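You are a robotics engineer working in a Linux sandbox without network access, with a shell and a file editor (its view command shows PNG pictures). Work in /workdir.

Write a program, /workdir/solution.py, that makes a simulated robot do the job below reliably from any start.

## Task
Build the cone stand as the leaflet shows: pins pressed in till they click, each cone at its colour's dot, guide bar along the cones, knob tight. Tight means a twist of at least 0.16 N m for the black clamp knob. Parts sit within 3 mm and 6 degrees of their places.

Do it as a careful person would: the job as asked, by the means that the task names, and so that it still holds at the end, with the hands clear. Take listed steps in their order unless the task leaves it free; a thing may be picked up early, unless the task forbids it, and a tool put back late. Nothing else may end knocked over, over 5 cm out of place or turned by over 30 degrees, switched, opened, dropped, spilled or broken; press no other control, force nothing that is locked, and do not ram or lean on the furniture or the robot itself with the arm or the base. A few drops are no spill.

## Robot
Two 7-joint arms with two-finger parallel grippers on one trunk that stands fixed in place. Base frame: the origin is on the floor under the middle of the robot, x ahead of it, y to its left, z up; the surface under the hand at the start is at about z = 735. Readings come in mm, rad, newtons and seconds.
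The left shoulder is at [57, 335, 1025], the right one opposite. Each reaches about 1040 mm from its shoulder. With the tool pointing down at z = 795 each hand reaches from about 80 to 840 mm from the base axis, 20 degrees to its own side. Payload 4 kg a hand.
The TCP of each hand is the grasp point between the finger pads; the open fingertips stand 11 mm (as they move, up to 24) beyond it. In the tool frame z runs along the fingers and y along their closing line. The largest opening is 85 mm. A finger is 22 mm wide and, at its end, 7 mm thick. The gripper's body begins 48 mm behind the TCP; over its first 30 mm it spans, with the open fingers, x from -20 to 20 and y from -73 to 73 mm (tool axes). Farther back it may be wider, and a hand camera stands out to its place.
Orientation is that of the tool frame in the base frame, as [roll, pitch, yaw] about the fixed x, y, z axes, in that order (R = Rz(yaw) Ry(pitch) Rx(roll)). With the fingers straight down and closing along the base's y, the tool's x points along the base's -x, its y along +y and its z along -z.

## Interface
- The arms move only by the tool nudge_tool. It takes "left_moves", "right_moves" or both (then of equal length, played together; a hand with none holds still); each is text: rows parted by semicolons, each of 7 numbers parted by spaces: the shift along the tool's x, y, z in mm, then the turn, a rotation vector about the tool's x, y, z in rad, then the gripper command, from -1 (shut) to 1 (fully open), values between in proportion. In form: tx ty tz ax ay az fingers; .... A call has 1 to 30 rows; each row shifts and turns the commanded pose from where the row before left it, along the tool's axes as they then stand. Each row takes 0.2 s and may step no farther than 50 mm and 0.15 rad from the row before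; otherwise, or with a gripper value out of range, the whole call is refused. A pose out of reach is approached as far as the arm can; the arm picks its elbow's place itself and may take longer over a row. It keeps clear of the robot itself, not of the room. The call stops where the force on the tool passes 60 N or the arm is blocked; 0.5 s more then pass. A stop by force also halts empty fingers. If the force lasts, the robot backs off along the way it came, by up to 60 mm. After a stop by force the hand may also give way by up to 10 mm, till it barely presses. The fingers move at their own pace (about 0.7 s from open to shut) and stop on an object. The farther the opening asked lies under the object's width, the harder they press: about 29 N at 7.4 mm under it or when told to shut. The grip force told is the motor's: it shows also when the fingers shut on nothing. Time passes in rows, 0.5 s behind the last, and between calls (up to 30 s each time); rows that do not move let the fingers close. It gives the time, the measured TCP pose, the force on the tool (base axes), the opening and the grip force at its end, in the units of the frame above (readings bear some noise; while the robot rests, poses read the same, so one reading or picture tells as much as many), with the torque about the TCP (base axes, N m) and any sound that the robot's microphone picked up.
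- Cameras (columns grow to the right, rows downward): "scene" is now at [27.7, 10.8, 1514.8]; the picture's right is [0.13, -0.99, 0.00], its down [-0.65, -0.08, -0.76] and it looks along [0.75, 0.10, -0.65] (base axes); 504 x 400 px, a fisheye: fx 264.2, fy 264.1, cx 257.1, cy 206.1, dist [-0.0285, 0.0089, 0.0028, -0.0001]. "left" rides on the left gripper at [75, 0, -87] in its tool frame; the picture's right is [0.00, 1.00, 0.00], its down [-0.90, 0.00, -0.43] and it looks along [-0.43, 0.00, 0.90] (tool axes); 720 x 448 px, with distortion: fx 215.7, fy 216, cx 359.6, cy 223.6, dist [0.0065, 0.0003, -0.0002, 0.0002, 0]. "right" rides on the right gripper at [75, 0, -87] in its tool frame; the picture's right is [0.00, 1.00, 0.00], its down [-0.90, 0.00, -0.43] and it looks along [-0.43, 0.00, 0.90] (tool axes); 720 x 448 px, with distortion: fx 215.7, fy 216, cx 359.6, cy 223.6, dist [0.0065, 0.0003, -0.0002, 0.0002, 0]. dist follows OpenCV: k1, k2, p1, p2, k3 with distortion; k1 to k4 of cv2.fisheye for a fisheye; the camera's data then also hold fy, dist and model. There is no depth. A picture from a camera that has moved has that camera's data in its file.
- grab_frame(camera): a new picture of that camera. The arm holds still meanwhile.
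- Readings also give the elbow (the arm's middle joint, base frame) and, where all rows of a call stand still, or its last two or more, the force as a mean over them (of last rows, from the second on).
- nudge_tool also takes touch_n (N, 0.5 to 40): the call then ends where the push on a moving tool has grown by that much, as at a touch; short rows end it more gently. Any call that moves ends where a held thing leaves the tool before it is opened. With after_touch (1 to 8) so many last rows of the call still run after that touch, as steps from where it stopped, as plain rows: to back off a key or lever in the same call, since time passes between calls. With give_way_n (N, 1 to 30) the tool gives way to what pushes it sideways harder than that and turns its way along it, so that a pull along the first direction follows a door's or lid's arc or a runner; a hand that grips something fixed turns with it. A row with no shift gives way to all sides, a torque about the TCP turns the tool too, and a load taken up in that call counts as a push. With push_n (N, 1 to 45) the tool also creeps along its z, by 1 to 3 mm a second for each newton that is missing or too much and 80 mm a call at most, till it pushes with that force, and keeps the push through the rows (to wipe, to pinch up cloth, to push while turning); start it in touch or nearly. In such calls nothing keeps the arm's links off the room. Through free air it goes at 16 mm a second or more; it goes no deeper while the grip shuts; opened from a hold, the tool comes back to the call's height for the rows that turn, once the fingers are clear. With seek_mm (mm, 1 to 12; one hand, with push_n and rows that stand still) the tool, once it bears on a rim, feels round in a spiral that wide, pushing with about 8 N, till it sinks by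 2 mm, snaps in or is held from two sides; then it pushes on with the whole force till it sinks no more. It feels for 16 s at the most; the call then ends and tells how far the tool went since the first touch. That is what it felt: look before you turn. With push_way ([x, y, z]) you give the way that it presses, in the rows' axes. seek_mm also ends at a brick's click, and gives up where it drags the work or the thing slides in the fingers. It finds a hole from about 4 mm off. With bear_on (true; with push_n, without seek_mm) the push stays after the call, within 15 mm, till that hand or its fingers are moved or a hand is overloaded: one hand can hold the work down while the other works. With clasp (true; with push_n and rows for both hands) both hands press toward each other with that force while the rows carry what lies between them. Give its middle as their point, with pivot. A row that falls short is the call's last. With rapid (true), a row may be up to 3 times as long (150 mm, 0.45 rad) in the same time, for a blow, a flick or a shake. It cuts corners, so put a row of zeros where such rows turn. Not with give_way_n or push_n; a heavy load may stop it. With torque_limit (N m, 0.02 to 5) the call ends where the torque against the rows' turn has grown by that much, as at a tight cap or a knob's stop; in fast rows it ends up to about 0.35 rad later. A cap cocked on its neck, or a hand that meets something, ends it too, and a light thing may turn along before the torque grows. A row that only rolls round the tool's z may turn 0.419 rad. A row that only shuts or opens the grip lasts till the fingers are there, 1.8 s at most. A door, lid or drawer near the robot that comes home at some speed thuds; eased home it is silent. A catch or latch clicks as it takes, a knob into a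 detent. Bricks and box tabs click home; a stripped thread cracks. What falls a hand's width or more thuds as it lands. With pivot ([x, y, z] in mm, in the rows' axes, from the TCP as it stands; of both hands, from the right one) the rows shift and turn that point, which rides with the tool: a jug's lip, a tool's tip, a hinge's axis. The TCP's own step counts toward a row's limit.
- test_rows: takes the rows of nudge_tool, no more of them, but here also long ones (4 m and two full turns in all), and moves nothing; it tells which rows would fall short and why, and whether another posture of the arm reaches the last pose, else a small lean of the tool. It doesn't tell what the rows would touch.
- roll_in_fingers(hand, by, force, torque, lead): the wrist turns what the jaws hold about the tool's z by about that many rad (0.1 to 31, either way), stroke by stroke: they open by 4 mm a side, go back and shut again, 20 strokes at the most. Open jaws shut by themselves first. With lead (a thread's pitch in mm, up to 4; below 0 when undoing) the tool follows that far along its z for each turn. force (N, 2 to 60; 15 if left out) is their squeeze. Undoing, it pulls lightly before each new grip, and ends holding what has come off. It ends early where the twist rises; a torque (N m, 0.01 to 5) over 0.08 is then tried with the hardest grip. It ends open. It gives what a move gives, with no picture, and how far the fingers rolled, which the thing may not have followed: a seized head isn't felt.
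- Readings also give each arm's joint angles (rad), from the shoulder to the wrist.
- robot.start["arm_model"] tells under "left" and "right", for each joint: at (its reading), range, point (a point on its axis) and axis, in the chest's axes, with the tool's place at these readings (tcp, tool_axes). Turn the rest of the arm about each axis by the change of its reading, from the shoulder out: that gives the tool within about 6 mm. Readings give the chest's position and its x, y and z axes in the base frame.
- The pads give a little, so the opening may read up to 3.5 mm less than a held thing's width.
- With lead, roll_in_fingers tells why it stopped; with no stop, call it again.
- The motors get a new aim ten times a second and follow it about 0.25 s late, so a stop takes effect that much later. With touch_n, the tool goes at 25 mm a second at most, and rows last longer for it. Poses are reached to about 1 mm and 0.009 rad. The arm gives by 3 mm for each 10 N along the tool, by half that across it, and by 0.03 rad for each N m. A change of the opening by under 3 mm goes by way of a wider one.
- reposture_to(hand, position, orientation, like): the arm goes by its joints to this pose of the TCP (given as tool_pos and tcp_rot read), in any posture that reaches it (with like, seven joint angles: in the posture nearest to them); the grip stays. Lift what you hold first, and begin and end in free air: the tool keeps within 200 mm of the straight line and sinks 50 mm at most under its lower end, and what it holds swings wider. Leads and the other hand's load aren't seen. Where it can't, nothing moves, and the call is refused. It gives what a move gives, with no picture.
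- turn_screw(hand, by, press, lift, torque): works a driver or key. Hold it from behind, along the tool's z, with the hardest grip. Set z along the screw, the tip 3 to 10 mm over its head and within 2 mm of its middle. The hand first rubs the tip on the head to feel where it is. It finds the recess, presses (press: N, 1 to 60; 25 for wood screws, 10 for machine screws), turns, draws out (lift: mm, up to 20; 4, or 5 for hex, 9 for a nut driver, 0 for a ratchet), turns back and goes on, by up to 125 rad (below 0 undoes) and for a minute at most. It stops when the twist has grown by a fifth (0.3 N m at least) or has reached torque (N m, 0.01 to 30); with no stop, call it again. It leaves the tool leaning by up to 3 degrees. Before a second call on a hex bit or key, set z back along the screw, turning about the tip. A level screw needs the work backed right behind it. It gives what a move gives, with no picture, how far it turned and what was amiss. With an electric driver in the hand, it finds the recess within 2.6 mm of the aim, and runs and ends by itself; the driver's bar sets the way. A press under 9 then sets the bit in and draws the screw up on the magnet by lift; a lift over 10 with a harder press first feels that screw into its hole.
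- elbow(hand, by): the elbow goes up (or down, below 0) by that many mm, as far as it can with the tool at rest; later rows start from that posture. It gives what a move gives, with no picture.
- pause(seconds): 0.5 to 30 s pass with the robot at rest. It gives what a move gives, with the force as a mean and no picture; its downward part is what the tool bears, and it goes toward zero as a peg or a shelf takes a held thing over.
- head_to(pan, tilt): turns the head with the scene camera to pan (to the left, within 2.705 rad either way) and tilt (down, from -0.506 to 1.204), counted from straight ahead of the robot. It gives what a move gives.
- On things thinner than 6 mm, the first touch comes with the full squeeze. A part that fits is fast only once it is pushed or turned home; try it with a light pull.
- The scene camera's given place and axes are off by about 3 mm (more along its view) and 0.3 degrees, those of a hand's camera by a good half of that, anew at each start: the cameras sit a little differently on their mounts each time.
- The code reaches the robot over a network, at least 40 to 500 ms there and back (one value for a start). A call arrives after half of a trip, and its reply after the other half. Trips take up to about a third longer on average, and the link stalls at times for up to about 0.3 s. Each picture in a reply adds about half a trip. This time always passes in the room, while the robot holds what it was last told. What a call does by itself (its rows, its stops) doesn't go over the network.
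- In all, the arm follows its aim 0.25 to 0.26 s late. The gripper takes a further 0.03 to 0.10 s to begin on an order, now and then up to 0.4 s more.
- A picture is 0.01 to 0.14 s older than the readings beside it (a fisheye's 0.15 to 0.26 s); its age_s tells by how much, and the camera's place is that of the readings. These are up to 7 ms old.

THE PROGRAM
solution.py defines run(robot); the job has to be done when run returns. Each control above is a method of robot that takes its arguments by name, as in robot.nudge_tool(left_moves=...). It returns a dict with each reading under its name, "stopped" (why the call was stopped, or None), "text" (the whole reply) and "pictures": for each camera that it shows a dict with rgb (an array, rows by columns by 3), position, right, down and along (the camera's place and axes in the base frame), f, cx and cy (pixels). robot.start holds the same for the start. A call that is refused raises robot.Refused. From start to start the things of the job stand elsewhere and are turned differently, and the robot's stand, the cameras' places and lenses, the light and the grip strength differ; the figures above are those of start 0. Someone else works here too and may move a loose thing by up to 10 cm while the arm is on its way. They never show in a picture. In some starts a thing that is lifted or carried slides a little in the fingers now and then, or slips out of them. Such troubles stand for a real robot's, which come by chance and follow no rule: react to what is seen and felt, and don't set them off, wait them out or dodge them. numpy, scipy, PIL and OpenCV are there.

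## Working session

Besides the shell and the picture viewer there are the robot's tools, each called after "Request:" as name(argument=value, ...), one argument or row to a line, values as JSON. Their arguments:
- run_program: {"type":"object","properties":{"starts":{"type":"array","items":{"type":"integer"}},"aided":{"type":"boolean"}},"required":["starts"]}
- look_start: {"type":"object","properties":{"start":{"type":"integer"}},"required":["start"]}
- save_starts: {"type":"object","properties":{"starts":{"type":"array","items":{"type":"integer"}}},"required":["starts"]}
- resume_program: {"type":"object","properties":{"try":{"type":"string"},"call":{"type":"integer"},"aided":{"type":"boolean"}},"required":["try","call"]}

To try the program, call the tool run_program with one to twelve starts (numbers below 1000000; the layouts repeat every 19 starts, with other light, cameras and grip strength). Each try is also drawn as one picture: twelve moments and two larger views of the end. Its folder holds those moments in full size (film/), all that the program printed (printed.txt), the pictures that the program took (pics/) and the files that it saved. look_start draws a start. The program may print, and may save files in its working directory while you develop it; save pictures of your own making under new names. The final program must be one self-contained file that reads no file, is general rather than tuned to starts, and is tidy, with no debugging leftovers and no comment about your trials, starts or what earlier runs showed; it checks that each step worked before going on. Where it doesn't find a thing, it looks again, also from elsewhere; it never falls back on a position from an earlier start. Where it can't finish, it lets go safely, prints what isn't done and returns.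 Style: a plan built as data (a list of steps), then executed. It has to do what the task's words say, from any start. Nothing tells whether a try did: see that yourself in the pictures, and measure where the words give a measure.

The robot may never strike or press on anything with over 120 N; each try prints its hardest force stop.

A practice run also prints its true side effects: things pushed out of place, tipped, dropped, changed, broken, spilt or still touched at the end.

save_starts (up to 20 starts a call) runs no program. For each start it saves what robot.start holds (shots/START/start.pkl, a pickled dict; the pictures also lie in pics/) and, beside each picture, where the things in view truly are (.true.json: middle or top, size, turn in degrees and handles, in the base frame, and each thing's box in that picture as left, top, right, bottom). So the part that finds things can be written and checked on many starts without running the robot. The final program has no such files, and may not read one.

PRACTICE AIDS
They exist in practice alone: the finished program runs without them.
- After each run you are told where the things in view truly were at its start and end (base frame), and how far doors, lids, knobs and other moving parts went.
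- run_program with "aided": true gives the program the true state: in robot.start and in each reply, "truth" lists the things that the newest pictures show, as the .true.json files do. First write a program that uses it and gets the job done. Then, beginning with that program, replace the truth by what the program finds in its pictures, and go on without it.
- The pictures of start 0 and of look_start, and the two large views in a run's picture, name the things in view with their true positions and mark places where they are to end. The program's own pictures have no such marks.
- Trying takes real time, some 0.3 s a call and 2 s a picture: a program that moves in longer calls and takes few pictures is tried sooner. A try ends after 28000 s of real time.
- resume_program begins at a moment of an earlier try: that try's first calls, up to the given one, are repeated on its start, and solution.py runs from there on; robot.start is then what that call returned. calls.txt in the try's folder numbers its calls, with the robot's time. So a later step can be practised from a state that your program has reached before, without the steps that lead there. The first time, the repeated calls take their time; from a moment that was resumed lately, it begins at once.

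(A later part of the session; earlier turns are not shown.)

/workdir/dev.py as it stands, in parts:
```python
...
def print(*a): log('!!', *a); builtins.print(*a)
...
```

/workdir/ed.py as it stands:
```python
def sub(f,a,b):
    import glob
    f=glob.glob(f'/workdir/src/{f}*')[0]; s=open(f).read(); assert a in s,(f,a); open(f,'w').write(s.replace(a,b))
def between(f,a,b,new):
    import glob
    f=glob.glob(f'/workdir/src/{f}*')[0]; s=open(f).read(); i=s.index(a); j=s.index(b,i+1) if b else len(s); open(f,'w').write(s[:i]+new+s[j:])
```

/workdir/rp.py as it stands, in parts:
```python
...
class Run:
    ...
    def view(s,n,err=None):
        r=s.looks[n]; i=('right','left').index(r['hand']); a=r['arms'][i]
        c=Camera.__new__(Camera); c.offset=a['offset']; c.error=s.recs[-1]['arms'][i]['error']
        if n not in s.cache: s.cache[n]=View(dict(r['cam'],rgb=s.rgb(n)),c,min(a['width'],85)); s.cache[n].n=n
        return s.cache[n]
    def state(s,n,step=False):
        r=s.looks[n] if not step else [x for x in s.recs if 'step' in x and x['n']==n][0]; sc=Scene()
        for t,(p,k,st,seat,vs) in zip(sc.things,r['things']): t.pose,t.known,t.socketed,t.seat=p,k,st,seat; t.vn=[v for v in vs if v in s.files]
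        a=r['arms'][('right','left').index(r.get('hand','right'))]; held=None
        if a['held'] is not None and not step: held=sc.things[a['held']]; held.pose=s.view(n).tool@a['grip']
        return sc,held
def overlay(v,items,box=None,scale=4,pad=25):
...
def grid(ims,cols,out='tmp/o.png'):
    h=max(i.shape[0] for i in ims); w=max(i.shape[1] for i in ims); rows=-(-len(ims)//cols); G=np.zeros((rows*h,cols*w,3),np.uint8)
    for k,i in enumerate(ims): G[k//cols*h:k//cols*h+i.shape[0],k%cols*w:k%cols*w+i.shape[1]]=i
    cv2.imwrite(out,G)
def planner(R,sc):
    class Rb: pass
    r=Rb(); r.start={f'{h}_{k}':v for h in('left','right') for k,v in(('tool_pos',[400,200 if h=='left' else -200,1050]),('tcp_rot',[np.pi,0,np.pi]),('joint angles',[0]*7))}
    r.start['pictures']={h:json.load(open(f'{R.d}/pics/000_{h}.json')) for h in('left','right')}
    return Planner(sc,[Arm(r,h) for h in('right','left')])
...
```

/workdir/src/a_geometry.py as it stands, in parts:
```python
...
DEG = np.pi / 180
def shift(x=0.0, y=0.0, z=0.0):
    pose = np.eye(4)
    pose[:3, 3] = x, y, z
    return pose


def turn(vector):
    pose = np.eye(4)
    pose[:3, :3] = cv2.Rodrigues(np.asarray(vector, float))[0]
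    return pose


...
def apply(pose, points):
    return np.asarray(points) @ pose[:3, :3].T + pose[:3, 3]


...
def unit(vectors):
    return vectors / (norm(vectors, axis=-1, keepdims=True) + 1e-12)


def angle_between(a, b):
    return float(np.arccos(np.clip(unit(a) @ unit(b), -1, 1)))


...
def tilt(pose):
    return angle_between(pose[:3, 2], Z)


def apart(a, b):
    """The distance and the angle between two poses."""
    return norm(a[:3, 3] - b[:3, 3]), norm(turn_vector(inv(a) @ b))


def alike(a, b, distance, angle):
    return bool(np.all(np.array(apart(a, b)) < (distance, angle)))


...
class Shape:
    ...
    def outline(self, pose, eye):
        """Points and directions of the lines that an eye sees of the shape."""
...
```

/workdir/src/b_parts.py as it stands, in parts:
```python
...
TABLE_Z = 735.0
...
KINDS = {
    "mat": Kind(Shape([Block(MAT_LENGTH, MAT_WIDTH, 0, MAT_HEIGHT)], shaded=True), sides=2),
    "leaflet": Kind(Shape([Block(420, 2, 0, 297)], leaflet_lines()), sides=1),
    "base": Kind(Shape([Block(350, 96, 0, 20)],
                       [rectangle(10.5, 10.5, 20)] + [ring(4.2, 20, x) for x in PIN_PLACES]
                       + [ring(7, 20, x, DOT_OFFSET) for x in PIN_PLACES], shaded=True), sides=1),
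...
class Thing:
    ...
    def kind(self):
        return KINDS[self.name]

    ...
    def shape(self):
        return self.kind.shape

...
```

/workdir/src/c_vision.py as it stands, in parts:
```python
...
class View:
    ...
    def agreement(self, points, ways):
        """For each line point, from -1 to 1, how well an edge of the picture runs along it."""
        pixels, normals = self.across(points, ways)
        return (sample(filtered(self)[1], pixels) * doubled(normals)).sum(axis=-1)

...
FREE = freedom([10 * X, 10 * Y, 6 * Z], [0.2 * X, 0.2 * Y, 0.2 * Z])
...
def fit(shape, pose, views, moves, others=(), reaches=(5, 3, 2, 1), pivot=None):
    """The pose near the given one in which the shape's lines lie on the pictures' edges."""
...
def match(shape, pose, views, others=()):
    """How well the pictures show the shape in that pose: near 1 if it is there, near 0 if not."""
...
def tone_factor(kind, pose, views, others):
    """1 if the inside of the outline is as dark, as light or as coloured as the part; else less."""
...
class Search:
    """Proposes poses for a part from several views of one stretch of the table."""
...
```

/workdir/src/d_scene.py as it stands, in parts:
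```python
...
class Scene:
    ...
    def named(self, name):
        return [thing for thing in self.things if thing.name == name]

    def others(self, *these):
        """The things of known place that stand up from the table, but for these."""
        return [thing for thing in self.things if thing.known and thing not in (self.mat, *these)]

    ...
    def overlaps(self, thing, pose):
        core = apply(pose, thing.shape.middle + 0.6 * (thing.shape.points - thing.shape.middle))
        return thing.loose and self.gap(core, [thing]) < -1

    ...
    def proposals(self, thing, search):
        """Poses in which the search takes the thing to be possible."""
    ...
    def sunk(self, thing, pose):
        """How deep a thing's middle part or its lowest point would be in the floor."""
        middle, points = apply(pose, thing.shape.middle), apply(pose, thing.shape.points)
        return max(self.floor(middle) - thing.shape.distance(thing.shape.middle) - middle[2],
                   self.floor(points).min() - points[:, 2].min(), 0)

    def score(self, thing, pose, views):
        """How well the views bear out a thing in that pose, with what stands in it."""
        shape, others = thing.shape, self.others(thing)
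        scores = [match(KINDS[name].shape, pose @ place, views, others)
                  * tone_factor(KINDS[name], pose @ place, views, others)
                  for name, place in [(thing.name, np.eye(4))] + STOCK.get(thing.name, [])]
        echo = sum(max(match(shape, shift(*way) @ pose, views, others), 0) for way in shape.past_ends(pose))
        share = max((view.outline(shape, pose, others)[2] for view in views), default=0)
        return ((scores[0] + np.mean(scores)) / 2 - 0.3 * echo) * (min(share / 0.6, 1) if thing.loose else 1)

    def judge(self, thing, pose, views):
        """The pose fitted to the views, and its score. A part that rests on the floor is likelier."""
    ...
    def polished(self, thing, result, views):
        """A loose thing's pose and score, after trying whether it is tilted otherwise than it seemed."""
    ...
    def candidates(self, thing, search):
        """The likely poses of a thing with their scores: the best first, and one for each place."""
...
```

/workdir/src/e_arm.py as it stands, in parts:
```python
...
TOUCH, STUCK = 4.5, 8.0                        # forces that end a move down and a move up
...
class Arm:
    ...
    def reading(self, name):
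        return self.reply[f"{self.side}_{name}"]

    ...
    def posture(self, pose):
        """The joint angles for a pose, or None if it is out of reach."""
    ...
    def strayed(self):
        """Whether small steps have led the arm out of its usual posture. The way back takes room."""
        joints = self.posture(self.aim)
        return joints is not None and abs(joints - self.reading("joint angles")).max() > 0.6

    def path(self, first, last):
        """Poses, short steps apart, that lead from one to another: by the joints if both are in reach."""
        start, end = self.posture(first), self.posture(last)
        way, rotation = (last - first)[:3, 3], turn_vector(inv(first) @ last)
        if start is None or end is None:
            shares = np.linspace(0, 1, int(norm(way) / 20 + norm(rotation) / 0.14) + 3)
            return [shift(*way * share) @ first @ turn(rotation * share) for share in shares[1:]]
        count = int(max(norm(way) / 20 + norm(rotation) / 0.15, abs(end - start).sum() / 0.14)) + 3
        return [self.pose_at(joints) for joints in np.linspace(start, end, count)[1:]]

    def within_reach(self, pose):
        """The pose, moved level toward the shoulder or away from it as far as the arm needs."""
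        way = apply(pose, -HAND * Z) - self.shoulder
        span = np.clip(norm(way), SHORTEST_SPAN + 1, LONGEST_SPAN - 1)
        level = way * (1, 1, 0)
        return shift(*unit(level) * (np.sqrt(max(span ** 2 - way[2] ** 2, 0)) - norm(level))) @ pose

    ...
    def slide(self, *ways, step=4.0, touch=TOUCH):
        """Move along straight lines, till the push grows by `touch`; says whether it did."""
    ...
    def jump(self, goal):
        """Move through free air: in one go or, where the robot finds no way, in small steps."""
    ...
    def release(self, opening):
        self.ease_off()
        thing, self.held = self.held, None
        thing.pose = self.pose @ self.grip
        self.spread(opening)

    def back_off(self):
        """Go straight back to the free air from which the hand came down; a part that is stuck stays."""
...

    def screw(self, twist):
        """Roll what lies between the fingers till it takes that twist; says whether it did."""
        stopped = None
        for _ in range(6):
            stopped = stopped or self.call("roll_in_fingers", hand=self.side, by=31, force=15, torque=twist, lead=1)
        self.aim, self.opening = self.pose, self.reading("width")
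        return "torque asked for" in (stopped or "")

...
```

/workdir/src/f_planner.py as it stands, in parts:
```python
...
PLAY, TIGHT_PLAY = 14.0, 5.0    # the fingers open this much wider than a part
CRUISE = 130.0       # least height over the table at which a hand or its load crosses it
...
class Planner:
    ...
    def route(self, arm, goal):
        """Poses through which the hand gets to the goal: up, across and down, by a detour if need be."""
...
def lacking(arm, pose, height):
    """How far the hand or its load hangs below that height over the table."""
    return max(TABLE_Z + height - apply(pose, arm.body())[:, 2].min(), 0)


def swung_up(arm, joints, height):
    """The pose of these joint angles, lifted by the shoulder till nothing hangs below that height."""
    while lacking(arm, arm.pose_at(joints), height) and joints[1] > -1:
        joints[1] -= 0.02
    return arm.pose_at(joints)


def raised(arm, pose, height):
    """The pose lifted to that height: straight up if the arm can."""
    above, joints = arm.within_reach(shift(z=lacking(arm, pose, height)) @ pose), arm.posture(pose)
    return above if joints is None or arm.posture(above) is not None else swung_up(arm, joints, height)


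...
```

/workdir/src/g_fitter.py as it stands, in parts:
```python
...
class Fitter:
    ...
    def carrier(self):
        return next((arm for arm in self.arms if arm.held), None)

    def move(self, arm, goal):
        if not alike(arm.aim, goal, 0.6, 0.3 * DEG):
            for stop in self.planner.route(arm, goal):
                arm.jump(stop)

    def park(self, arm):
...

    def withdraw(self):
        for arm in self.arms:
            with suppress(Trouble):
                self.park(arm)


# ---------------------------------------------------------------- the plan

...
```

View /workdir/tmp/o.png

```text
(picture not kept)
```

```bash
cd /workdir && cat src/c_vision.py
```

```text
# ---------------------------------------------------------------- pictures


def sample(image, pixels):
    """The image between its pixels; zero outside."""
    shape = pixels.shape[:-1] + image.shape[2:]
    if not pixels.size:
        return np.zeros(shape, image.dtype)
    grid = pixels.reshape(pixels.shape[0], -1, 2).astype(np.float32)
    return cv2.remap(image, grid, None, cv2.INTER_LINEAR).reshape(shape)


def edge_field(image, floor):
    """For each pixel, cos and sin of twice the angle of the edge's normal, faded where it is weak."""
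    gx = cv2.Scharr(image, cv2.CV_32F, 1, 0, scale=1 / 32)
    gy = cv2.Scharr(image, cv2.CV_32F, 0, 1, scale=1 / 32)
    add = np.ones((1, 3))
    xx, yy, xy = (cv2.transform(a * b, add) for a, b in ((gx, gx), (gy, gy), (gx, gy)))
    return np.dstack([xx - yy, 2 * xy]) / (xx + yy + floor ** 2)[..., None]


def doubled(normals):
    c, s = normals[..., 0], normals[..., 1]
    return np.stack([c * c - s * s, 2 * c * s], axis=-1)


def given_pose(picture):
    pose = shift(*picture["position"])
    axes = np.column_stack([picture[axis] for axis in ("right", "down", "along")])
    pose[:3, :3] = Rotation.from_matrix(axes).as_matrix()
    return pose


class Camera:
    """How a hand camera really sits, compared with what its pictures say."""

    def __init__(self, picture, tcp):
        self.offset = tcp - (given_pose(picture) @ inv(CAMERA_MOUNT))[:3, 3]
        self.error = np.eye(4)


class View:
    """One picture of a hand camera."""

    def __init__(self, picture, camera, opening):
        self.camera = camera
        self.given = shift(*camera.offset) @ given_pose(picture)
        self.tool = self.given @ inv(CAMERA_MOUNT)
        self.focal = np.array([picture["f"], picture.get("fy", picture["f"])])
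        self.centre = np.array([picture["cx"], picture["cy"]])
        self.distortion = [float(k) for k in picture.get("dist", [0] * 5)]
        self.rgb = np.ascontiguousarray(picture["rgb"], np.uint8)
        self.clear = np.zeros(self.rgb.shape[:2], np.uint8)
        self.clear[3:-3, 3:-3] = 255
        for x0, x1, outline in gripper_prisms(opening):
            self.cover(apply(self.tool, [(x, *yz) for x in (x0, x1 - 1.5) for yz in outline]))

    @property
    def pose(self):
        return self.given @ self.camera.error

    @property
    def eye(self):
        return self.pose[:3, 3]

    def project(self, points):
        q = apply(inv(self.pose).astype(points.dtype), points)
        depth = np.maximum(q[..., 2], 1)
        x, y = np.clip(q[..., 0] / depth, -4, 4), np.clip(q[..., 1] / depth, -4, 4)
        k1, k2, p1, p2, k3 = self.distortion
        r = x * x + y * y
        gain = 1 + r * (k1 + r * (k2 + r * k3)) + 2 * p1 * y + 2 * p2 * x
        return np.stack([x * gain + p2 * r, y * gain + p1 * r], axis=-1) * self.focal + self.centre

    def cover(self, points):
        """Leave out the part of the picture that these points span."""
        hull = cv2.convexHull(np.rint(self.project(points)).astype(np.int32))
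        cv2.fillConvexPoly(self.clear, hull, 0)
        cv2.polylines(self.clear, [hull], True, 0, 4)

    def shows(self, pixels):
        return sample(self.clear, pixels) == 255

    def unhidden(self, points, others):
        """Which points have none of the other things between them and the camera."""
        free = np.ones(len(points), bool)
        lengths = np.minimum.outer(norm(self.eye - points, axis=1), np.arange(3, 280, 6))
        rays = points[:, None] + unit(self.eye - points)[:, None] * lengths[..., None]
        for other in others:
            near = norm(rays[:, ::4] - other.middle, axis=2).min(axis=1) < other.shape.radius + 12
            if near.any():
                free[near] &= other.distance(rays[near]).min(axis=1) > 0.3
        return free

    def outline(self, shape, pose, others=()):
        """The points and directions of a shape's lines that show here, and their share of all."""
        points, ways = shape.outline(pose, self.eye)
        seen = self.shows(self.project(points))
        if seen.any():
            seen[seen] = self.unhidden(points[seen], others)
        return points[seen], ways[seen], seen.sum() / max(len(seen), 1)

    def across(self, points, ways):
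        """The pixels of line points, and the lines' normals in the picture."""
        pixels = self.project(points)
        return pixels, unit(self.project(points + 0.2 * ways) - pixels)[..., ::-1] * (1, -1)

    def agreement(self, points, ways):
        """For each line point, from -1 to 1, how well an edge of the picture runs along it."""
        pixels, normals = self.across(points, ways)
        return (sample(filtered(self)[1], pixels) * doubled(normals)).sum(axis=-1)

    def edges_near(self, points, ways, reach):
        """For each line point: pixels to the nearest clear edge, a weight, and pixels per mm of shift."""
        pixels, normals = self.across(points, ways)
        slopes = np.column_stack([((self.project(points + 0.1 * axis) - pixels) * normals).sum(axis=1)
                                  for axis in (X, Y, Z)]) / 0.1
        span = np.clip(reach * np.median(norm(slopes, axis=1)), 1.5, 25)
        steps = np.arange(-np.ceil(span) - 1, np.ceil(span) + 1.1, 0.5)
        track = pixels[:, None] + normals[:, None] * steps[:, None]
        along = normals[:, None, ::-1] * (1, -1)
        profile = sum(np.exp(sample(filtered(self)[0], track + k * along)) for k in (-1, 0, 1))
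        profile /= profile.mean(axis=1, keepdims=True)
        rise = norm(profile[:, 2:] - profile[:, :-2], axis=2)
        before, here, after = rise[:, :-2], rise[:, 1:-1], rise[:, 2:]
        merit = (here >= before) * (here > after) * np.sqrt(here) * np.exp(-(steps[2:-2] / span) ** 2)
        best = np.arange(len(points)), merit.argmax(axis=1)
        before, here, after = before[best], here[best], after[best]
        between = np.clip(0.25 * (after - before) / (2 * here - before - after + 1e-9), -0.25, 0.25)
        weights = (merit[best] > 0) * here ** 2 / (here ** 2 + 0.05 ** 2)
        return steps[2:-2][best[1]] + between, weights, slopes


@lru_cache(maxsize=16)
def filtered(view):
    """A view's smoothed log picture and its edge field."""
    image = np.log(cv2.GaussianBlur(view.rgb.astype(np.float32), (0, 0), 0.7) + 25)
    return image, edge_field(image, 0.035)


def has_colour(rgb, colour, saturation=None):
    """Which pixels have the colour of that thread."""
    hsv = cv2.cvtColor(np.float32(rgb).reshape(-1, 1, 3), cv2.COLOR_RGB2HSV).reshape(np.shape(rgb))
    hue, spread = HUES[colour]
    least = saturation or (0.58 if colour in ("red", "yellow") else 0.3)
    return (abs(wrapped(hsv[..., 0] - hue, 360)) < spread) & (hsv[..., 1] > least) & (hsv[..., 2] > 25)


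# ---------------------------------------------------------------- fitting outlines


def freedom(shifts=(), turns=()):
    """The motions that a fit may make, each of about the size that is expected."""
    return np.array([[*v, 0, 0, 0] for v in shifts] + [[0, 0, 0, *v] for v in turns], float).T


SLIDING = freedom([10 * X, 10 * Y], [0.2 * Z])
SHIFTING = freedom([10 * X, 10 * Y, 6 * Z])
SOCKETED = freedom([1.5 * X, 1.5 * Y], [0.02 * Z])
SWAYING = freedom([0.2 * X, 0.2 * Y], [0.01 * X, 0.01 * Y, 0.03 * Z])
FREE = freedom([10 * X, 10 * Y, 6 * Z], [0.2 * X, 0.2 * Y, 0.2 * Z])


def motion(vector):
    return shift(*vector[:3]) @ turn(vector[3:])


def robust_step(slopes, offsets, weights, made, scale):
    """Least squares that plays down stray edges and keeps the sum of all steps near zero."""
    step = np.zeros(len(made))
    for width in (4 * scale, 2 * scale, scale, scale):
        weighted = slopes.T * (weights / (1 + ((offsets - slopes @ step) / width) ** 2) ** 2)
        step = np.linalg.solve(weighted @ slopes + np.eye(len(made)), weighted @ offsets - made)
    return step


def fit(shape, pose, views, moves, others=(), reaches=(5, 3, 2, 1), pivot=None):
    """The pose near the given one in which the shape's lines lie on the pictures' edges."""
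    pivot = shape.middle if pivot is None else pivot
    made = np.zeros(moves.shape[1])
    for reach in reaches:
        centre, rows = apply(pose, pivot), []
        for view in views:
            points, ways, _ = view.outline(shape, pose, others)
            if len(points) >= 6:
                offsets, weights, slopes = view.edges_near(points, ways, reach)
                slopes = np.hstack([slopes, np.cross(points - centre, slopes)]) @ moves
                rows.append((slopes, offsets, weights))
        if not rows:
            break
        step = robust_step(*map(np.concatenate, zip(*rows)), made, 0.6 + 0.25 * reach)
        made += step
        pose = about(centre, motion(moves @ step)) @ pose
    return pose


def calibrate(camera, shape, pose, views, others):
    """Set the camera's mounting error from views of one level thing; gives that thing's pose."""
    play = freedom(2 * np.eye(3), 0.004 * np.eye(3))
    made = np.zeros(9)
    for reach in (7, 5, 4, 3, 2, 1, 1):
        centre, rows = apply(pose, shape.middle), []
        for view in views:
            points, ways, _ = view.outline(shape, pose, others)
            if len(points) >= 6:
                offsets, weights, slopes = view.edges_near(points, ways, reach)
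                axes = view.pose[:3, :3]
                of_thing = np.hstack([slopes, np.cross(points - centre, slopes)]) @ SLIDING
                of_camera = -np.hstack([slopes @ axes, np.cross(points - view.eye, slopes) @ axes]) @ play
                rows.append((np.hstack([of_thing, of_camera]), offsets, weights))
        step = robust_step(*map(np.concatenate, zip(*rows)), made, 0.5 * reach)
        made += step
        pose = about(centre, motion(SLIDING @ step[:3])) @ pose
        camera.error = camera.error @ motion(play @ step[3:])
    return pose


def match(shape, pose, views, others=()):
    """How well the pictures show the shape in that pose: near 1 if it is there, near 0 if not."""
    votes = [np.zeros(8)]
    for view in views:
        points, ways, _ = view.outline(shape, pose, others)
        if len(points):
            votes.append(view.agreement(points, ways))
    return float(np.concatenate(votes).mean())


def closeness(shape, pose, views, others=()):
    """A finer measure than the match, to choose among poses that all fit roughly."""
    votes = [np.zeros(8)]
    for view in views:
        points, ways, _ = view.outline(shape, pose, others)
        if len(points):
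            offsets, weights, _ = view.edges_near(points, ways, 1)
            votes.append(weights / (1 + (offsets / 0.7) ** 2))
    return float(np.concatenate(votes).mean())


def held_pose(thing, view):
    """The pose of a part between the fingers: as before, unless it has plainly slid or swung."""
    shape, pivot = thing.shape, Z * thing.kind.hold
    x, y, z = view.tool[:3, :3].T
    slid = [shift(*way * unit(y * y[2] - Z)) @ thing.pose for way in np.arange(-6, 22, 1.5)]
    swung = [fit(shape, about(apply(pose, pivot), turn(swing * y)) @ pose, [view],
                 freedom([4 * x, y, 4 * z], [0.1 * y]), (), (4, 3, 2, 1, 1), pivot)
             for pose in slid[::4] for swing in (-0.5, -0.25, 0, 0.25, 0.5)]
    scores = [(match(shape, pose, [view]) - handicap, pose)
              for handicap, poses in ((0, [thing.pose]), (0.12, slid), (0.28, swung)) for pose in poses]
    best = max(scores, key=itemgetter(0))[1]
    return thing.pose if alike(best, thing.pose, 2, 3 * DEG) else best


def best_views(views, shape, pose):
    """The views that show most of a shape, from nearest; more of them if it is very small or large."""
    count = 6 if shape.radius < 20 else 4 if shape.radius < 200 else 8
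    points, middle = apply(pose, shape.points), apply(pose, shape.middle)
    worth = {view: view.shows(view.project(points)).mean() / norm(view.eye - middle) for view in views}
    return sorted((view for view in views if worth[view] > 0), key=worth.get, reverse=True)[:count]


def tone_factor(kind, pose, views, others):
    """1 if the inside of the outline is as dark, as light or as coloured as the part; else less."""
    if not kind.tone or kind.tone == "metal" and tilt(pose) < 45 * DEG:
        return 1.0
    skin = kind.shape.middle + 0.7 * (kind.shape.points - kind.shape.middle)
    skin, inside, around = apply(pose, skin), [], []
    halo = apply(pose, kind.shape.middle) + ring(kind.shape.radius + 15, 0)[:, :3]
    for view in views:
        for points, colours in ((skin, inside), (halo, around)):
            pixels = view.project(points)
            colours.extend(sample(view.rgb, pixels)[view.shows(pixels) & view.unhidden(points, others)])
    if not inside or not around:
        return 0.0
    if kind.tone in HUES:
        return float(has_colour(np.array(inside), kind.tone).mean() > 0.3)
    colour = np.median(inside, axis=0)
    contrast = colour.mean() / np.median(around, axis=0).mean()
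    grey = np.ptp(colour) < 0.36 * colour.max() + 4
    fits = {"dark": contrast < (0.85 if grey else 0.55), "light": grey and contrast > 0.75, "metal": grey}
    return 1.0 if fits[kind.tone] else 0.55


class Search:
    """Proposes poses for a part from several views of one stretch of the table."""

    def __init__(self, views, low, high, cell=2.0):
        self.views, self.low, self.cell = views, np.array(low[:2], float), cell
        self.grid = np.stack(np.meshgrid(np.arange(low[0], high[0], cell),
                                         np.arange(low[1], high[1], cell), [0.0]), -1)[:, :, 0]
        self.levels = {}

    def from_above(self, z):
        """For each view, where it shows the level plane at z, and how much that counts."""
        plane = np.float32(self.grid + Z * z)
        for view in self.views:
            pixels = view.project(plane)
            ray = plane - np.float32(view.eye)
            steepness = ray[..., 2] ** 2 / (ray * ray).sum(axis=2)
            yield view, pixels, view.shows(pixels) * steepness ** 2

    def level(self, z):
        """The edges on which the views agree at that height."""
        if z not in self.levels:
            total, weights = 0, 0.15
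            for view, pixels, weight in self.from_above(z):
                total += edge_field(sample(filtered(view)[0], pixels), 0.04) * weight[..., None]
                weights += weight
            self.levels[z] = cv2.split(cv2.GaussianBlur(total / weights[..., None], (0, 0), 0.7))
        return self.levels[z]

    def peaks(self, score, count, apart):
        size = 2 * int(apart / self.cell) + 1
        rows, columns = np.nonzero((score == cv2.dilate(score, np.ones((size, size)))) & (score > 0))
        order = np.argsort(-score[rows, columns])[:count]
        return list(zip(rows[order], columns[order]))

    def read_aside(self, image, way):
        """For each cell, the image's value that far from it."""
        matrix = np.column_stack([np.eye(2), np.rint(way[:2] / self.cell)])
        return cv2.warpAffine(image, matrix, image.shape[::-1], flags=cv2.WARP_INVERSE_MAP)

    def by_outline(self, shape, poses, count, allowed):
        """The best places for a shape that has one of the given poses but for a level shift."""
        height, width = self.grid.shape[:2]
        best, which = np.zeros((height, width), np.float32), np.zeros((height, width), int)
        for index, pose in enumerate(poses):
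            points, ways = shape.outline(pose, apply(pose, shape.middle) + 2000 * Z)
            level = abs(ways[:, 2]) < 0.7
            points, normals = points[level], doubled(unit(ways[level, 1::-1] * (1, -1)))
            score = np.zeros_like(best)
            for point, normal in zip(points, normals):
                i, j = np.rint(point[1::-1] / self.cell).astype(int)
                if abs(i) < height and abs(j) < width:
                    target = score[max(-i, 0):height - max(i, 0), max(-j, 0):width - max(j, 0)]
                    for part, factor in zip(self.level(4 * round(point[2] / 4)), normal):
                        source = part[max(i, 0):height + min(i, 0), max(j, 0):width + min(j, 0)]
                        cv2.scaleAdd(source, factor / len(points), target, target)
            score -= sum(np.maximum(self.read_aside(score, way), 0) for way in shape.past_ends(pose)) / 2
            which[score > best] = index
            np.maximum(best, score, best)
        return [shift(*self.grid[at]) @ poses[which[at]]
                for at in self.peaks(best * allowed, count, 7)]

    def by_colour(self, colour, z, count, allowed):
        """Points at that height where the views agree on a patch of the colour."""
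        total, weights = 0, 0.15
        for view, pixels, weight in self.from_above(z):
            total += has_colour(sample(view.rgb, pixels), colour) * np.sqrt(weight)
            weights += np.sqrt(weight)
        score = cv2.GaussianBlur(np.float32(total / weights) ** 2, (0, 0), 15 / self.cell)
        return [self.grid[at] + Z * z for at in self.peaks((score - 0.1) * allowed, count, 40)]


def resting(kind, degrees, floor, step=None):
    """Poses of a part that rests with that tilt on a level floor, its middle over the origin."""
    pose = turn(X * degrees * DEG) @ shift(*-kind.shape.middle)
    pose = shift(z=floor - apply(pose, kind.shape.points)[:, 2].min()) @ pose
    sides = kind.sides if degrees % 180 == 0 else 1
    if sides == 0:
        return [pose]
    step = step or min(12 * DEG, 4 / kind.shape.radius)
    return [turn(Z * angle) @ pose for angle in np.arange(0, 2 * np.pi / sides, step)]
```

```bash
cd /workdir && cat > tmp/d4.py <<'EOF'
exec(open('rp.py').read())
R=Run('020_start27'); sc,_=R.state(142); pin=[t for t in sc.named('pin') if not t.known][0]
for ns,c,r in (([138,140,142],pin.middle,237),([149,153,157],np.array([390,112,765.]),110),([164,168,172],np.array([390,112,765.]),110),([176,180,184],np.array([390,112,765.]),110)):
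    views=[R.view(n) for n in ns]; S=Search(views,c-r,c+r)
    print(ns,[v.tool[:3,3].round() for v in views])
    C=sc.candidates(pin,S)
    for p,s in C[:3]:
        p2,s2=sc.polished(pin,(p,s),views)
        print('  ',apply(p,pin.shape.middle),p[:3,2]*10,round(s,2),'->',apply(p2,pin.shape.middle),p2[:3,2]*10,round(s2,2),'match',round(match(pin.shape,p2,views,sc.others(pin)),2),tone_factor(pin.kind,p2,views,sc.others(pin)),round(sc.score(pin,p2,views),2),sc.sunk(pin,p2))
    if ns[0]==176:
        p2=sc.polished(pin,C[0],views)[0]; grid([overlay(v,[(pin.shape,p2)],scale=3) for v in views+[R.view(n) for n in (138,140,149)]],3)
EOF
python - < tmp/d4.py | cut -c1-400
```

```text
[138, 140, 142] [array([309.,  41., 956.]), array([410., 112., 955.]), array([309., 182., 955.])]
   [489.2 -42.5 767. ] [-2.9 -9.6 -0. ] 0.35 -> [484.5 -39.5 779.2] [ 4.5  8.  -4. ] 0.44 match 0.46 1.0 0.44 0
   [411.6  57.2 747. ] [-0.2 10.   0. ] 0.34 -> [411.6  56.3 747. ] [-0.2 10.  -0. ] 0.36 match 0.44 1.0 0.36 0.02967336434437584
   [279.5 292.9 761.7] [-1.1  8.8  4.6] 0.33 -> [278.3 278.4 767.7] [ 1.3 -7.5 -6.4] 0.36 match 0.42 1.0 0.36 0
[149, 153, 157] [array([454., -43., 852.]), array([489.,  -7., 852.]), array([524., -42., 852.])]
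   [483.3 132.9 762.4] [-1.2  9.9  0. ] 0.45 -> [484.6 134.1 759.4] [-0.7  9.9 -1.5] 0.51 match 0.55 1.0 0.51 0
   [386.2 106.2 763.1] [ 9.5 -2.6 -1.6] 0.39 -> [386.4 106.  765.8] [ 9.4 -2.8 -2.2] 0.38 match 0.5 1.0 0.5 0
   [497.7  83.  798. ] [-0.  0. 10.] 0.31 -> [498.8  77.4 787.1] [ 1.   5.9 -8. ] 0.3 match 0.44 1.0 0.42 0
[164, 168, 172] [array([279., 285., 847.]), array([280., 258., 847.]), array([315., 293., 847.])]
   [378.9 106.3 766.9] [10.   0.3  0. ] 0.34 -> [377.8 106.5 767. ] [10.   0.2  0. ] 0.39 match 0.4 1.0 0.39 0.0058783104232134065
   [493.6 190.3 767. ] [  0.4 -10.   -0. ] 0.31 -> [493.5 176.5 767. ] [ 0.5 10.  -0. ] 0.48 match 0.49 1.0 0.48 3.9085188745957566e-05
   [410.2 107.5 767. ] [-9.7 -2.3 -0. ] 0.25 -> [410.2 107.5 767. ] [-9.7 -2.3 -0. ] 0.25 match 0.25 1.0 0.25 0
[176, 180, 184] [array([235., 137., 826.]), array([235., 102., 826.]), array([235., 137., 827.])]
   [397.2  76.1 747. ] [-1.4 -9.9  0. ] 0.26 -> [395.7  76.9 747. ] [2.  9.8 0. ] 0.36 match 0.4 1.0 0.36 0.0048181013562498265
   [387.4  64.  766.7] [ 2.  -9.8 -0. ] 0.24 -> [386.1  63.7 766.3] [-0.8 10.   0. ] 0.36 match 0.44 1.0 0.36 0
   [391.8 105.1 764.5] [-9.1  4.1  0.8] 0.21 -> [393.5 106.6 760.2] [ 9.4 -2.1 -2.8] 0.42 match 0.41 1.0 0.39 0
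```

```bash
cd /workdir && cat > tmp/d5.py <<'EOF'
exec(open('rp.py').read())
R=Run('020_start27'); sc,_=R.state(142); pin=[t for t in sc.named('pin') if not t.known][0]
ax=unit(np.array([.94,-.28,-.22])); p=shift(386.4,106,765.8)@turn(unit(np.cross(Z,ax))*angle_between(Z,ax))@shift(z=-37)
allv=[R.view(n) for n in (138,140,142,149,172,180,204)]
p=fit(pin.shape,p,allv,FREE,sc.others(pin)); m=apply(p,pin.shape.middle); print(m,p[:3,2]*10)
print([round(sc.score(pin,p,[v]),2) for v in allv],[round(match(pin.shape,p,[v],sc.others(pin)),2) for v in allv])
views=allv[:3]; c=pin.middle; S=Search(views,c-237,c+237)
print('true',sc.score(pin,p,views),sc.judge(pin,p,views)[1],sc.overlaps(pin,p))
for q in sc.proposals(pin,S):
    if norm(apply(q,pin.shape.middle)-m)<30:
        j,s=sc.judge(pin,q,views); print(apply(q,pin.shape.middle),q[:3,2]*10,'->',apply(j,pin.shape.middle),j[:3,2]*10,round(s,2))
print([(apply(q,pin.shape.middle).round().tolist(),round(s,2)) for q,s in sc.candidates(pin,S)])
grid([overlay(v,[(pin.shape,p)],scale=3) for v in allv[:4]],4)
EOF
python - < tmp/d5.py | cut -c1-700
```

```text
[386.5 105.9 766.3] [ 9.3 -2.6 -2.5]
[np.float64(0.32), np.float64(0.43), np.float64(0.41), np.float64(0.46), np.float64(0.5), np.float64(0.47), np.float64(0.46)] [0.32, 0.43, 0.41, 0.47, 0.5, 0.48, 0.46]
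true 0.4144955288452205 0.3715304720774098 False
[400.8 104.6 747. ] [-9.9 -1.2  0. ] -> [399.4 106.4 763.5] [-9.9 -0.2  1.1] 0.17
[398.8  92.6 747. ] [-9.8  2.   0. ] -> [394.9  94.9 762.5] [-9.9 -0.3  1.4] 0.05
[386.8 100.6 747. ] [-8.7  5.   0. ] -> [385.8 101.8 767. ] [-8.7  5.  -0. ] 0.13
[374.8 110.6 767. ] [10.   0.4  0. ] -> [374.5 109.5 767. ] [10.   0.3  0. ] 0.26
[390.8 106.6 765.5] [ 7.9 -2.3  5.7] -> [387.5 104.5 780.5] [ 8.6 -2.6  4.3] 0.24
[386.8 106.6 756.2] [-9.1  2.9  3.1] -> [390.3 103.9 759.9] [-9.5  2.4  2.2] 0.25
[396.8 100.6 756.2] [-9.5  0.9  3.1] -> [396.2 101.7 756.7] [-9.3  1.8  3.2] 0.19
[([489.0, -42.0, 767.0], np.float64(0.35)), ([412.0, 57.0, 747.0], np.float64(0.34)), ([279.0, 293.0, 762.0], np.float64(0.33)), ([483.0, 122.0, 773.0], np.float64(0.3)), ([182.0, 137.0, 741.0], np.float64(0.28)), ([170.0, 307.0, 741.0], np.float64(0.26)), ([375.0, 110.0, 767.0], np.float64(0.26)), ([197.0, 185.0, 772.0], np.float64(0.21))]
```

```bash
cd /workdir && cp -r src tmp/src_020 && cat tmp/c4.py
```

```text
exec(open('rp.py').read())
cv2.setNumThreads(1)
CASES=[(20,'pin',55),(20,'lower mast',123),(20,'upper mast',184),(22,'pin',52),(22,'lower mast',216),(24,'pin',58),(24,'lower mast',116),(26,'pin',57),(26,'pin',193),(26,'upper mast',400),(31,'pin',82),(31,'lower mast',225),(31,'upper mast',397),(35,'pin',55),(35,'lower mast',183),(38,'lower mast',93),(51,'upper mast',146),(51,'lower mast',99)]
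def case(d,name,n):
    R=Run(f'018_start{d}'); ns=[k for k in sorted(R.looks) if k>=n][:3]; sc,_=R.state(n); t=[t for t in sc.named(name) if not t.known][-1]
    V=[R.view(k) for k in ns]; c=t.middle; r=200+t.shape.radius
    return R,sc,t,V,Search(V,c-r,c+r)
if sys.argv[1:]:
  for d,name,n in CASES[int(sys.argv[1])::2]:
    t0=time.time(); R,sc,t,V,S=case(d,name,n); c=t.middle
    C=sc.candidates(t,S); ok=sc.find(t,S,SEEN)
    print(d,name,c.round(),'|',*[f"{apply(p,t.shape.middle).round()}t{tilt(p)/DEG:.0f}/{s:.2f}" for p,s in C[:3]],'=>',ok and f"{t.middle.round()}t{tilt(t.pose)/DEG:.0f}/{sc.score(t,t.pose,V):.2f}",round(time.time()-t0),flush=True)
```

```bash
cd /workdir && cat > tmp/p1.py <<'EOF'
from ed import *
# --- escape from poses outside the usual posture
sub('e_','''        joints = self.posture(self.aim)
        return joints is not None and abs(joints - self.reading("joint angles")).max() > 0.6
''','''        joints = self.posture(self.aim)
        return joints is None or abs(joints - self.reading("joint angles")).max() > 0.6

    def eased(self, pose):
        """The pose, turned as little as it takes to bring it within the usual posture."""
        def strain(other):
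            joints = self.posture(other)
            if joints is None:
                return np.inf
            return apart(pose, other)[1] + 0.1 * abs(joints - self.reading("joint angles")).max()

        changes = [turn(size * np.array(way)) for size in (0.07, 0.15, 0.3) for way in product((-1, 0, 1), repeat=3)]
        return min((self.within_reach(pose @ change) for change in changes), key=strain)
''')
sub('f_','''    return above if joints is None or arm.posture(above) is not None else swung_up(arm, joints, height)
''','''    if arm.posture(above) is not None:
        return above
    return arm.eased(above) if joints is None else swung_up(arm, joints, height)
''')
sub('g_','''        if not alike(arm.aim, goal, 0.6, 0.3 * DEG):
            for stop in self.planner.route(arm, goal):
                arm.jump(stop)
''','''        """Take a hand to a pose by a free route; if there is none, it rises straight up first."""
        if alike(arm.aim, goal, 0.6, 0.3 * DEG):
            return
        try:
            stops = self.planner.route(arm, goal)
        except Trouble:
            above = arm.within_reach(shift(z=lacking(arm, arm.aim, 1.5 * CRUISE)) @ arm.aim)
            arm.slide((above - arm.aim)[:3, 3], touch=STUCK)
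            stops = self.planner.route(arm, goal)
        for stop in stops:
            arm.jump(stop)
''')
sub('g_','''    def withdraw(self):
        for arm in self.arms:
''','''    def withdraw(self):
        """Let go of what is still held, and bring the hands clear."""
        if self.carrier():
            with suppress(Trouble):
                self.carrier().set_down()
        for arm in self.arms:
''')
sub('e_','''    def screw(self, twist):''','''    def set_down(self):
        """Lower the held part straight down till it touches something, and leave it there."""
        self.retreat = self.aim
        self.slide(Z * (TABLE_Z - self.aim[2, 3]))
        self.release(self.held.kind.width + PLAY)
        self.back_off()

    def screw(self, twist):''')
# --- rods
sub('c_','''    def edges_near(self''','''    def on_lines_of(self, points, ways, things):
        """Which line points the picture can't tell from the lines of these things."""
        (pixels, normals), shared = self.across(points, ways), np.zeros(len(points), bool)
        for thing in things:
            theirs, across = self.across(*thing.shape.outline(thing.pose, self.eye))
            offsets = pixels[:, None] - theirs
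            shared |= ((abs((offsets * across).sum(axis=2)) < 2) & (norm(offsets, axis=2) < 20)
                       & (abs(normals @ across.T) > 0.97)).any(axis=1)
        return shared

    def edges_near(self''')
sub('c_','''def match(shape, pose, views, others=()):
    """How well the pictures show the shape in that pose: near 1 if it is there, near 0 if not."""
''','''def match(shape, pose, views, others=(), rivals=()):
    """How well the pictures show the shape in that pose, from 0 to 1. The rivals' lines don't count."""
''')
sub('c_','''            votes.append(view.agreement(points, ways))
    return float(np.concatenate(votes).mean())


def closeness''','''            votes.append(view.agreement(points, ways) * ~view.on_lines_of(points, ways, rivals))
    return float(np.concatenate(votes).mean())


def closeness''')
sub('d_','''        scores = [match(KINDS[name].shape, pose @ place, views, others)
''','''        slabs = [self.mat, self.base, self.rack, self.holder, *self.named("bar")]
        rivals = [slab for slab in slabs if slab.known and shape.slender and tilt(pose) > 10 * DEG]
        scores = [match(KINDS[name].shape, pose @ place, views, others, rivals)
''')
EOF
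python - < tmp/p1.py && python - < tmp/d4.py | cut -c1-400 && (python - 0 < tmp/c4.py > tmp/c40.txt & python - 1 < tmp/c4.py > tmp/c41.txt; wait; cat tmp/c40.txt tmp/c41.txt)
```

```text
[138, 140, 142] [array([309.,  41., 956.]), array([410., 112., 955.]), array([309., 182., 955.])]
   [181.6 136.9 741. ] [  0.5 -10.    0. ] 0.28 -> [181.5 137.  741. ] [  0.4 -10.   -0. ] 0.29 match 0.3 1.0 0.29 0.0006875053613839555
   [169.9 306.9 741. ] [ -0.3 -10.   -0. ] 0.26 -> [169.8 315.7 741. ] [-0.4 10.  -0. ] 0.26 match 0.29 1.0 0.26 0.00217849016951277
   [197.  184.7 772. ] [ 0. -0. 10.] 0.21 -> [197.1 184.7 772. ] [ 0. -0. 10.] 0.22 match 0.22 1.0 0.22 0.0
[149, 153, 157] [array([454., -43., 852.]), array([489.,  -7., 852.]), array([524., -42., 852.])]
   [497.7  83.  798. ] [-0.  0. 10.] 0.31 -> [497.7  83.  798. ] [-0.  0. 10.] 0.31 match 0.31 1.0 0.31 0
   [386.2 106.2 763.1] [ 9.5 -2.6 -1.6] 0.29 -> [389.3 104.6 767. ] [-9.6  2.7  0. ] 0.37 match 0.42 1.0 0.37 0
   [483.3 132.9 762.4] [-1.2  9.9  0. ] 0.26 -> [484.6 134.1 759.4] [-0.7  9.9 -1.5] 0.3 match 0.55 1.0 0.3 0
[164, 168, 172] [array([279., 285., 847.]), array([280., 258., 847.]), array([315., 293., 847.])]
   [378.9 106.3 766.9] [10.   0.3  0. ] 0.33 -> [377.8 106.5 767. ] [10.   0.2  0. ] 0.37 match 0.4 1.0 0.37 0.0058783104232134065
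[176, 180, 184] [array([235., 137., 826.]), array([235., 102., 826.]), array([235., 137., 827.])]
20 pin [462. -89. 841.] | [411. -63. 747.]t90/0.68 [ 454. -314.  747.]t90/0.32 [526. -12. 747.]t90/0.30 => [411. -63. 747.]t90/0.70 26
20 upper mast [ 587. -207.  921.] | [ 587. -207.  797.]t0/0.44 [ 389. -413.  749.]t90/0.35 [ 389. -369.  748.]t90/0.27 => [ 587. -207.  797.]t0/0.44 40
22 lower mast [ 412. -231.  919.] | [ 414. -231.  795.]t0/0.62 [ 431. -107.  750.]t90/0.34 [ 270. -202.  789.]t0/0.34 => [ 414. -231.  795.]t0/0.62 32
24 lower mast [394. -54. 919.] | [395. -54. 795.]t0/0.74 [321. 126. 795.]t0/0.20 [563.   4. 779.]t51/0.20 => [395. -54. 795.]t0/0.74 38
26 pin [409.  79. 902.] | [407.  40. 778.]t0/0.55 [379.  57. 767.]t90/0.53 [421. 121. 747.]t90/0.38 => [382.  58. 767.]t90/0.60 26
31 pin [407. -34. 903.] | [440. -34. 765.]t56/0.63 [218. 144. 770.]t92/0.27 [496. 176. 747.]t90/0.26 => [439. -34. 765.]t125/0.76 25
31 upper mast [ 460. -234.  921.] | [ 459. -233.  797.]t0/0.38 [ 334. -433.  749.]t90/0.24 [ 267. -151.  791.]t0/0.24 => False 47
35 lower mast [ 525. -179.  919.] | [ 526. -179.  795.]t0/0.61 => [ 526. -179.  795.]t0/0.61 27
51 upper mast [309. -99. 880.] | [339. -32. 764.]t99/0.32 [ 225. -177.  775.]t58/0.23 [ 203. -178.  791.]t0/0.21 => [341. -36. 760.]t107/0.46 60
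20 lower mast [ 460. -407.  920.] | [ 460. -407.  817.]t0/0.77 [ 222. -196.  777.]t55/0.27 [ 525. -216.  750.]t90/0.21 => [ 460. -407.  817.]t0/0.77 29
22 pin [360.   9. 840.] | [358.   9. 798.]t0/0.53 [181. 215. 741.]t90/0.26 [425.  91. 747.]t90/0.25 => [358.   9. 798.]t0/0.53 26
24 pin [264. 111. 902.] | [178.  74. 747.]t90/0.57 [170. 228. 741.]t90/0.31 [ 171. -107.  741.]t90/0.27 => [178.  74. 745.]t95/0.61 30
26 pin [407.  40. 902.] | [407.  40. 778.]t0/0.53 [282.  43. 800.]t1/0.34 [ 282. -193.  778.]t0/0.31 => [407.  40. 778.]t0/0.53 29
26 upper mast [ 366. -200.  881.] | [ 367. -139.  765.]t99/0.62 [ 170. -369.  743.]t90/0.46 [273. -25. 797.]t5/0.31 => [ 367. -139.  765.]t99/0.62 42
31 lower mast [ 455. -277.  919.] | [ 508. -226.  750.]t90/0.32 [ 264. -201.  789.]t0/0.23 [ 448. -275.  920.]t3/0.20 => [ 250. -204.  789.]t0/0.38 36
35 pin [520. -86. 902.] | [534. -53. 767.]t90/0.40 [533.  46. 747.]t90/0.30 [341. 124. 768.]t61/0.28 => [536. -54. 776.]t108/0.46 29
38 lower mast [ 567. -225.  919.] | [ 626. -226.  770.]t90/0.42 [374. -74. 761.]t75/0.28 [ 376. -110.  776.]t55/0.26 => [ 626. -226.  770.]t90/0.45 37
51 lower mast [360. -78. 919.] | [ 367. -143.  750.]t90/0.54 [218. -83. 789.]t0/0.39 [218.  21. 789.]t0/0.35 => [ 367. -143.  750.]t90/0.54 46Traceback (most recent call last):
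  File "<stdin>", line 11, in <module>
IndexError: list index out of range
```

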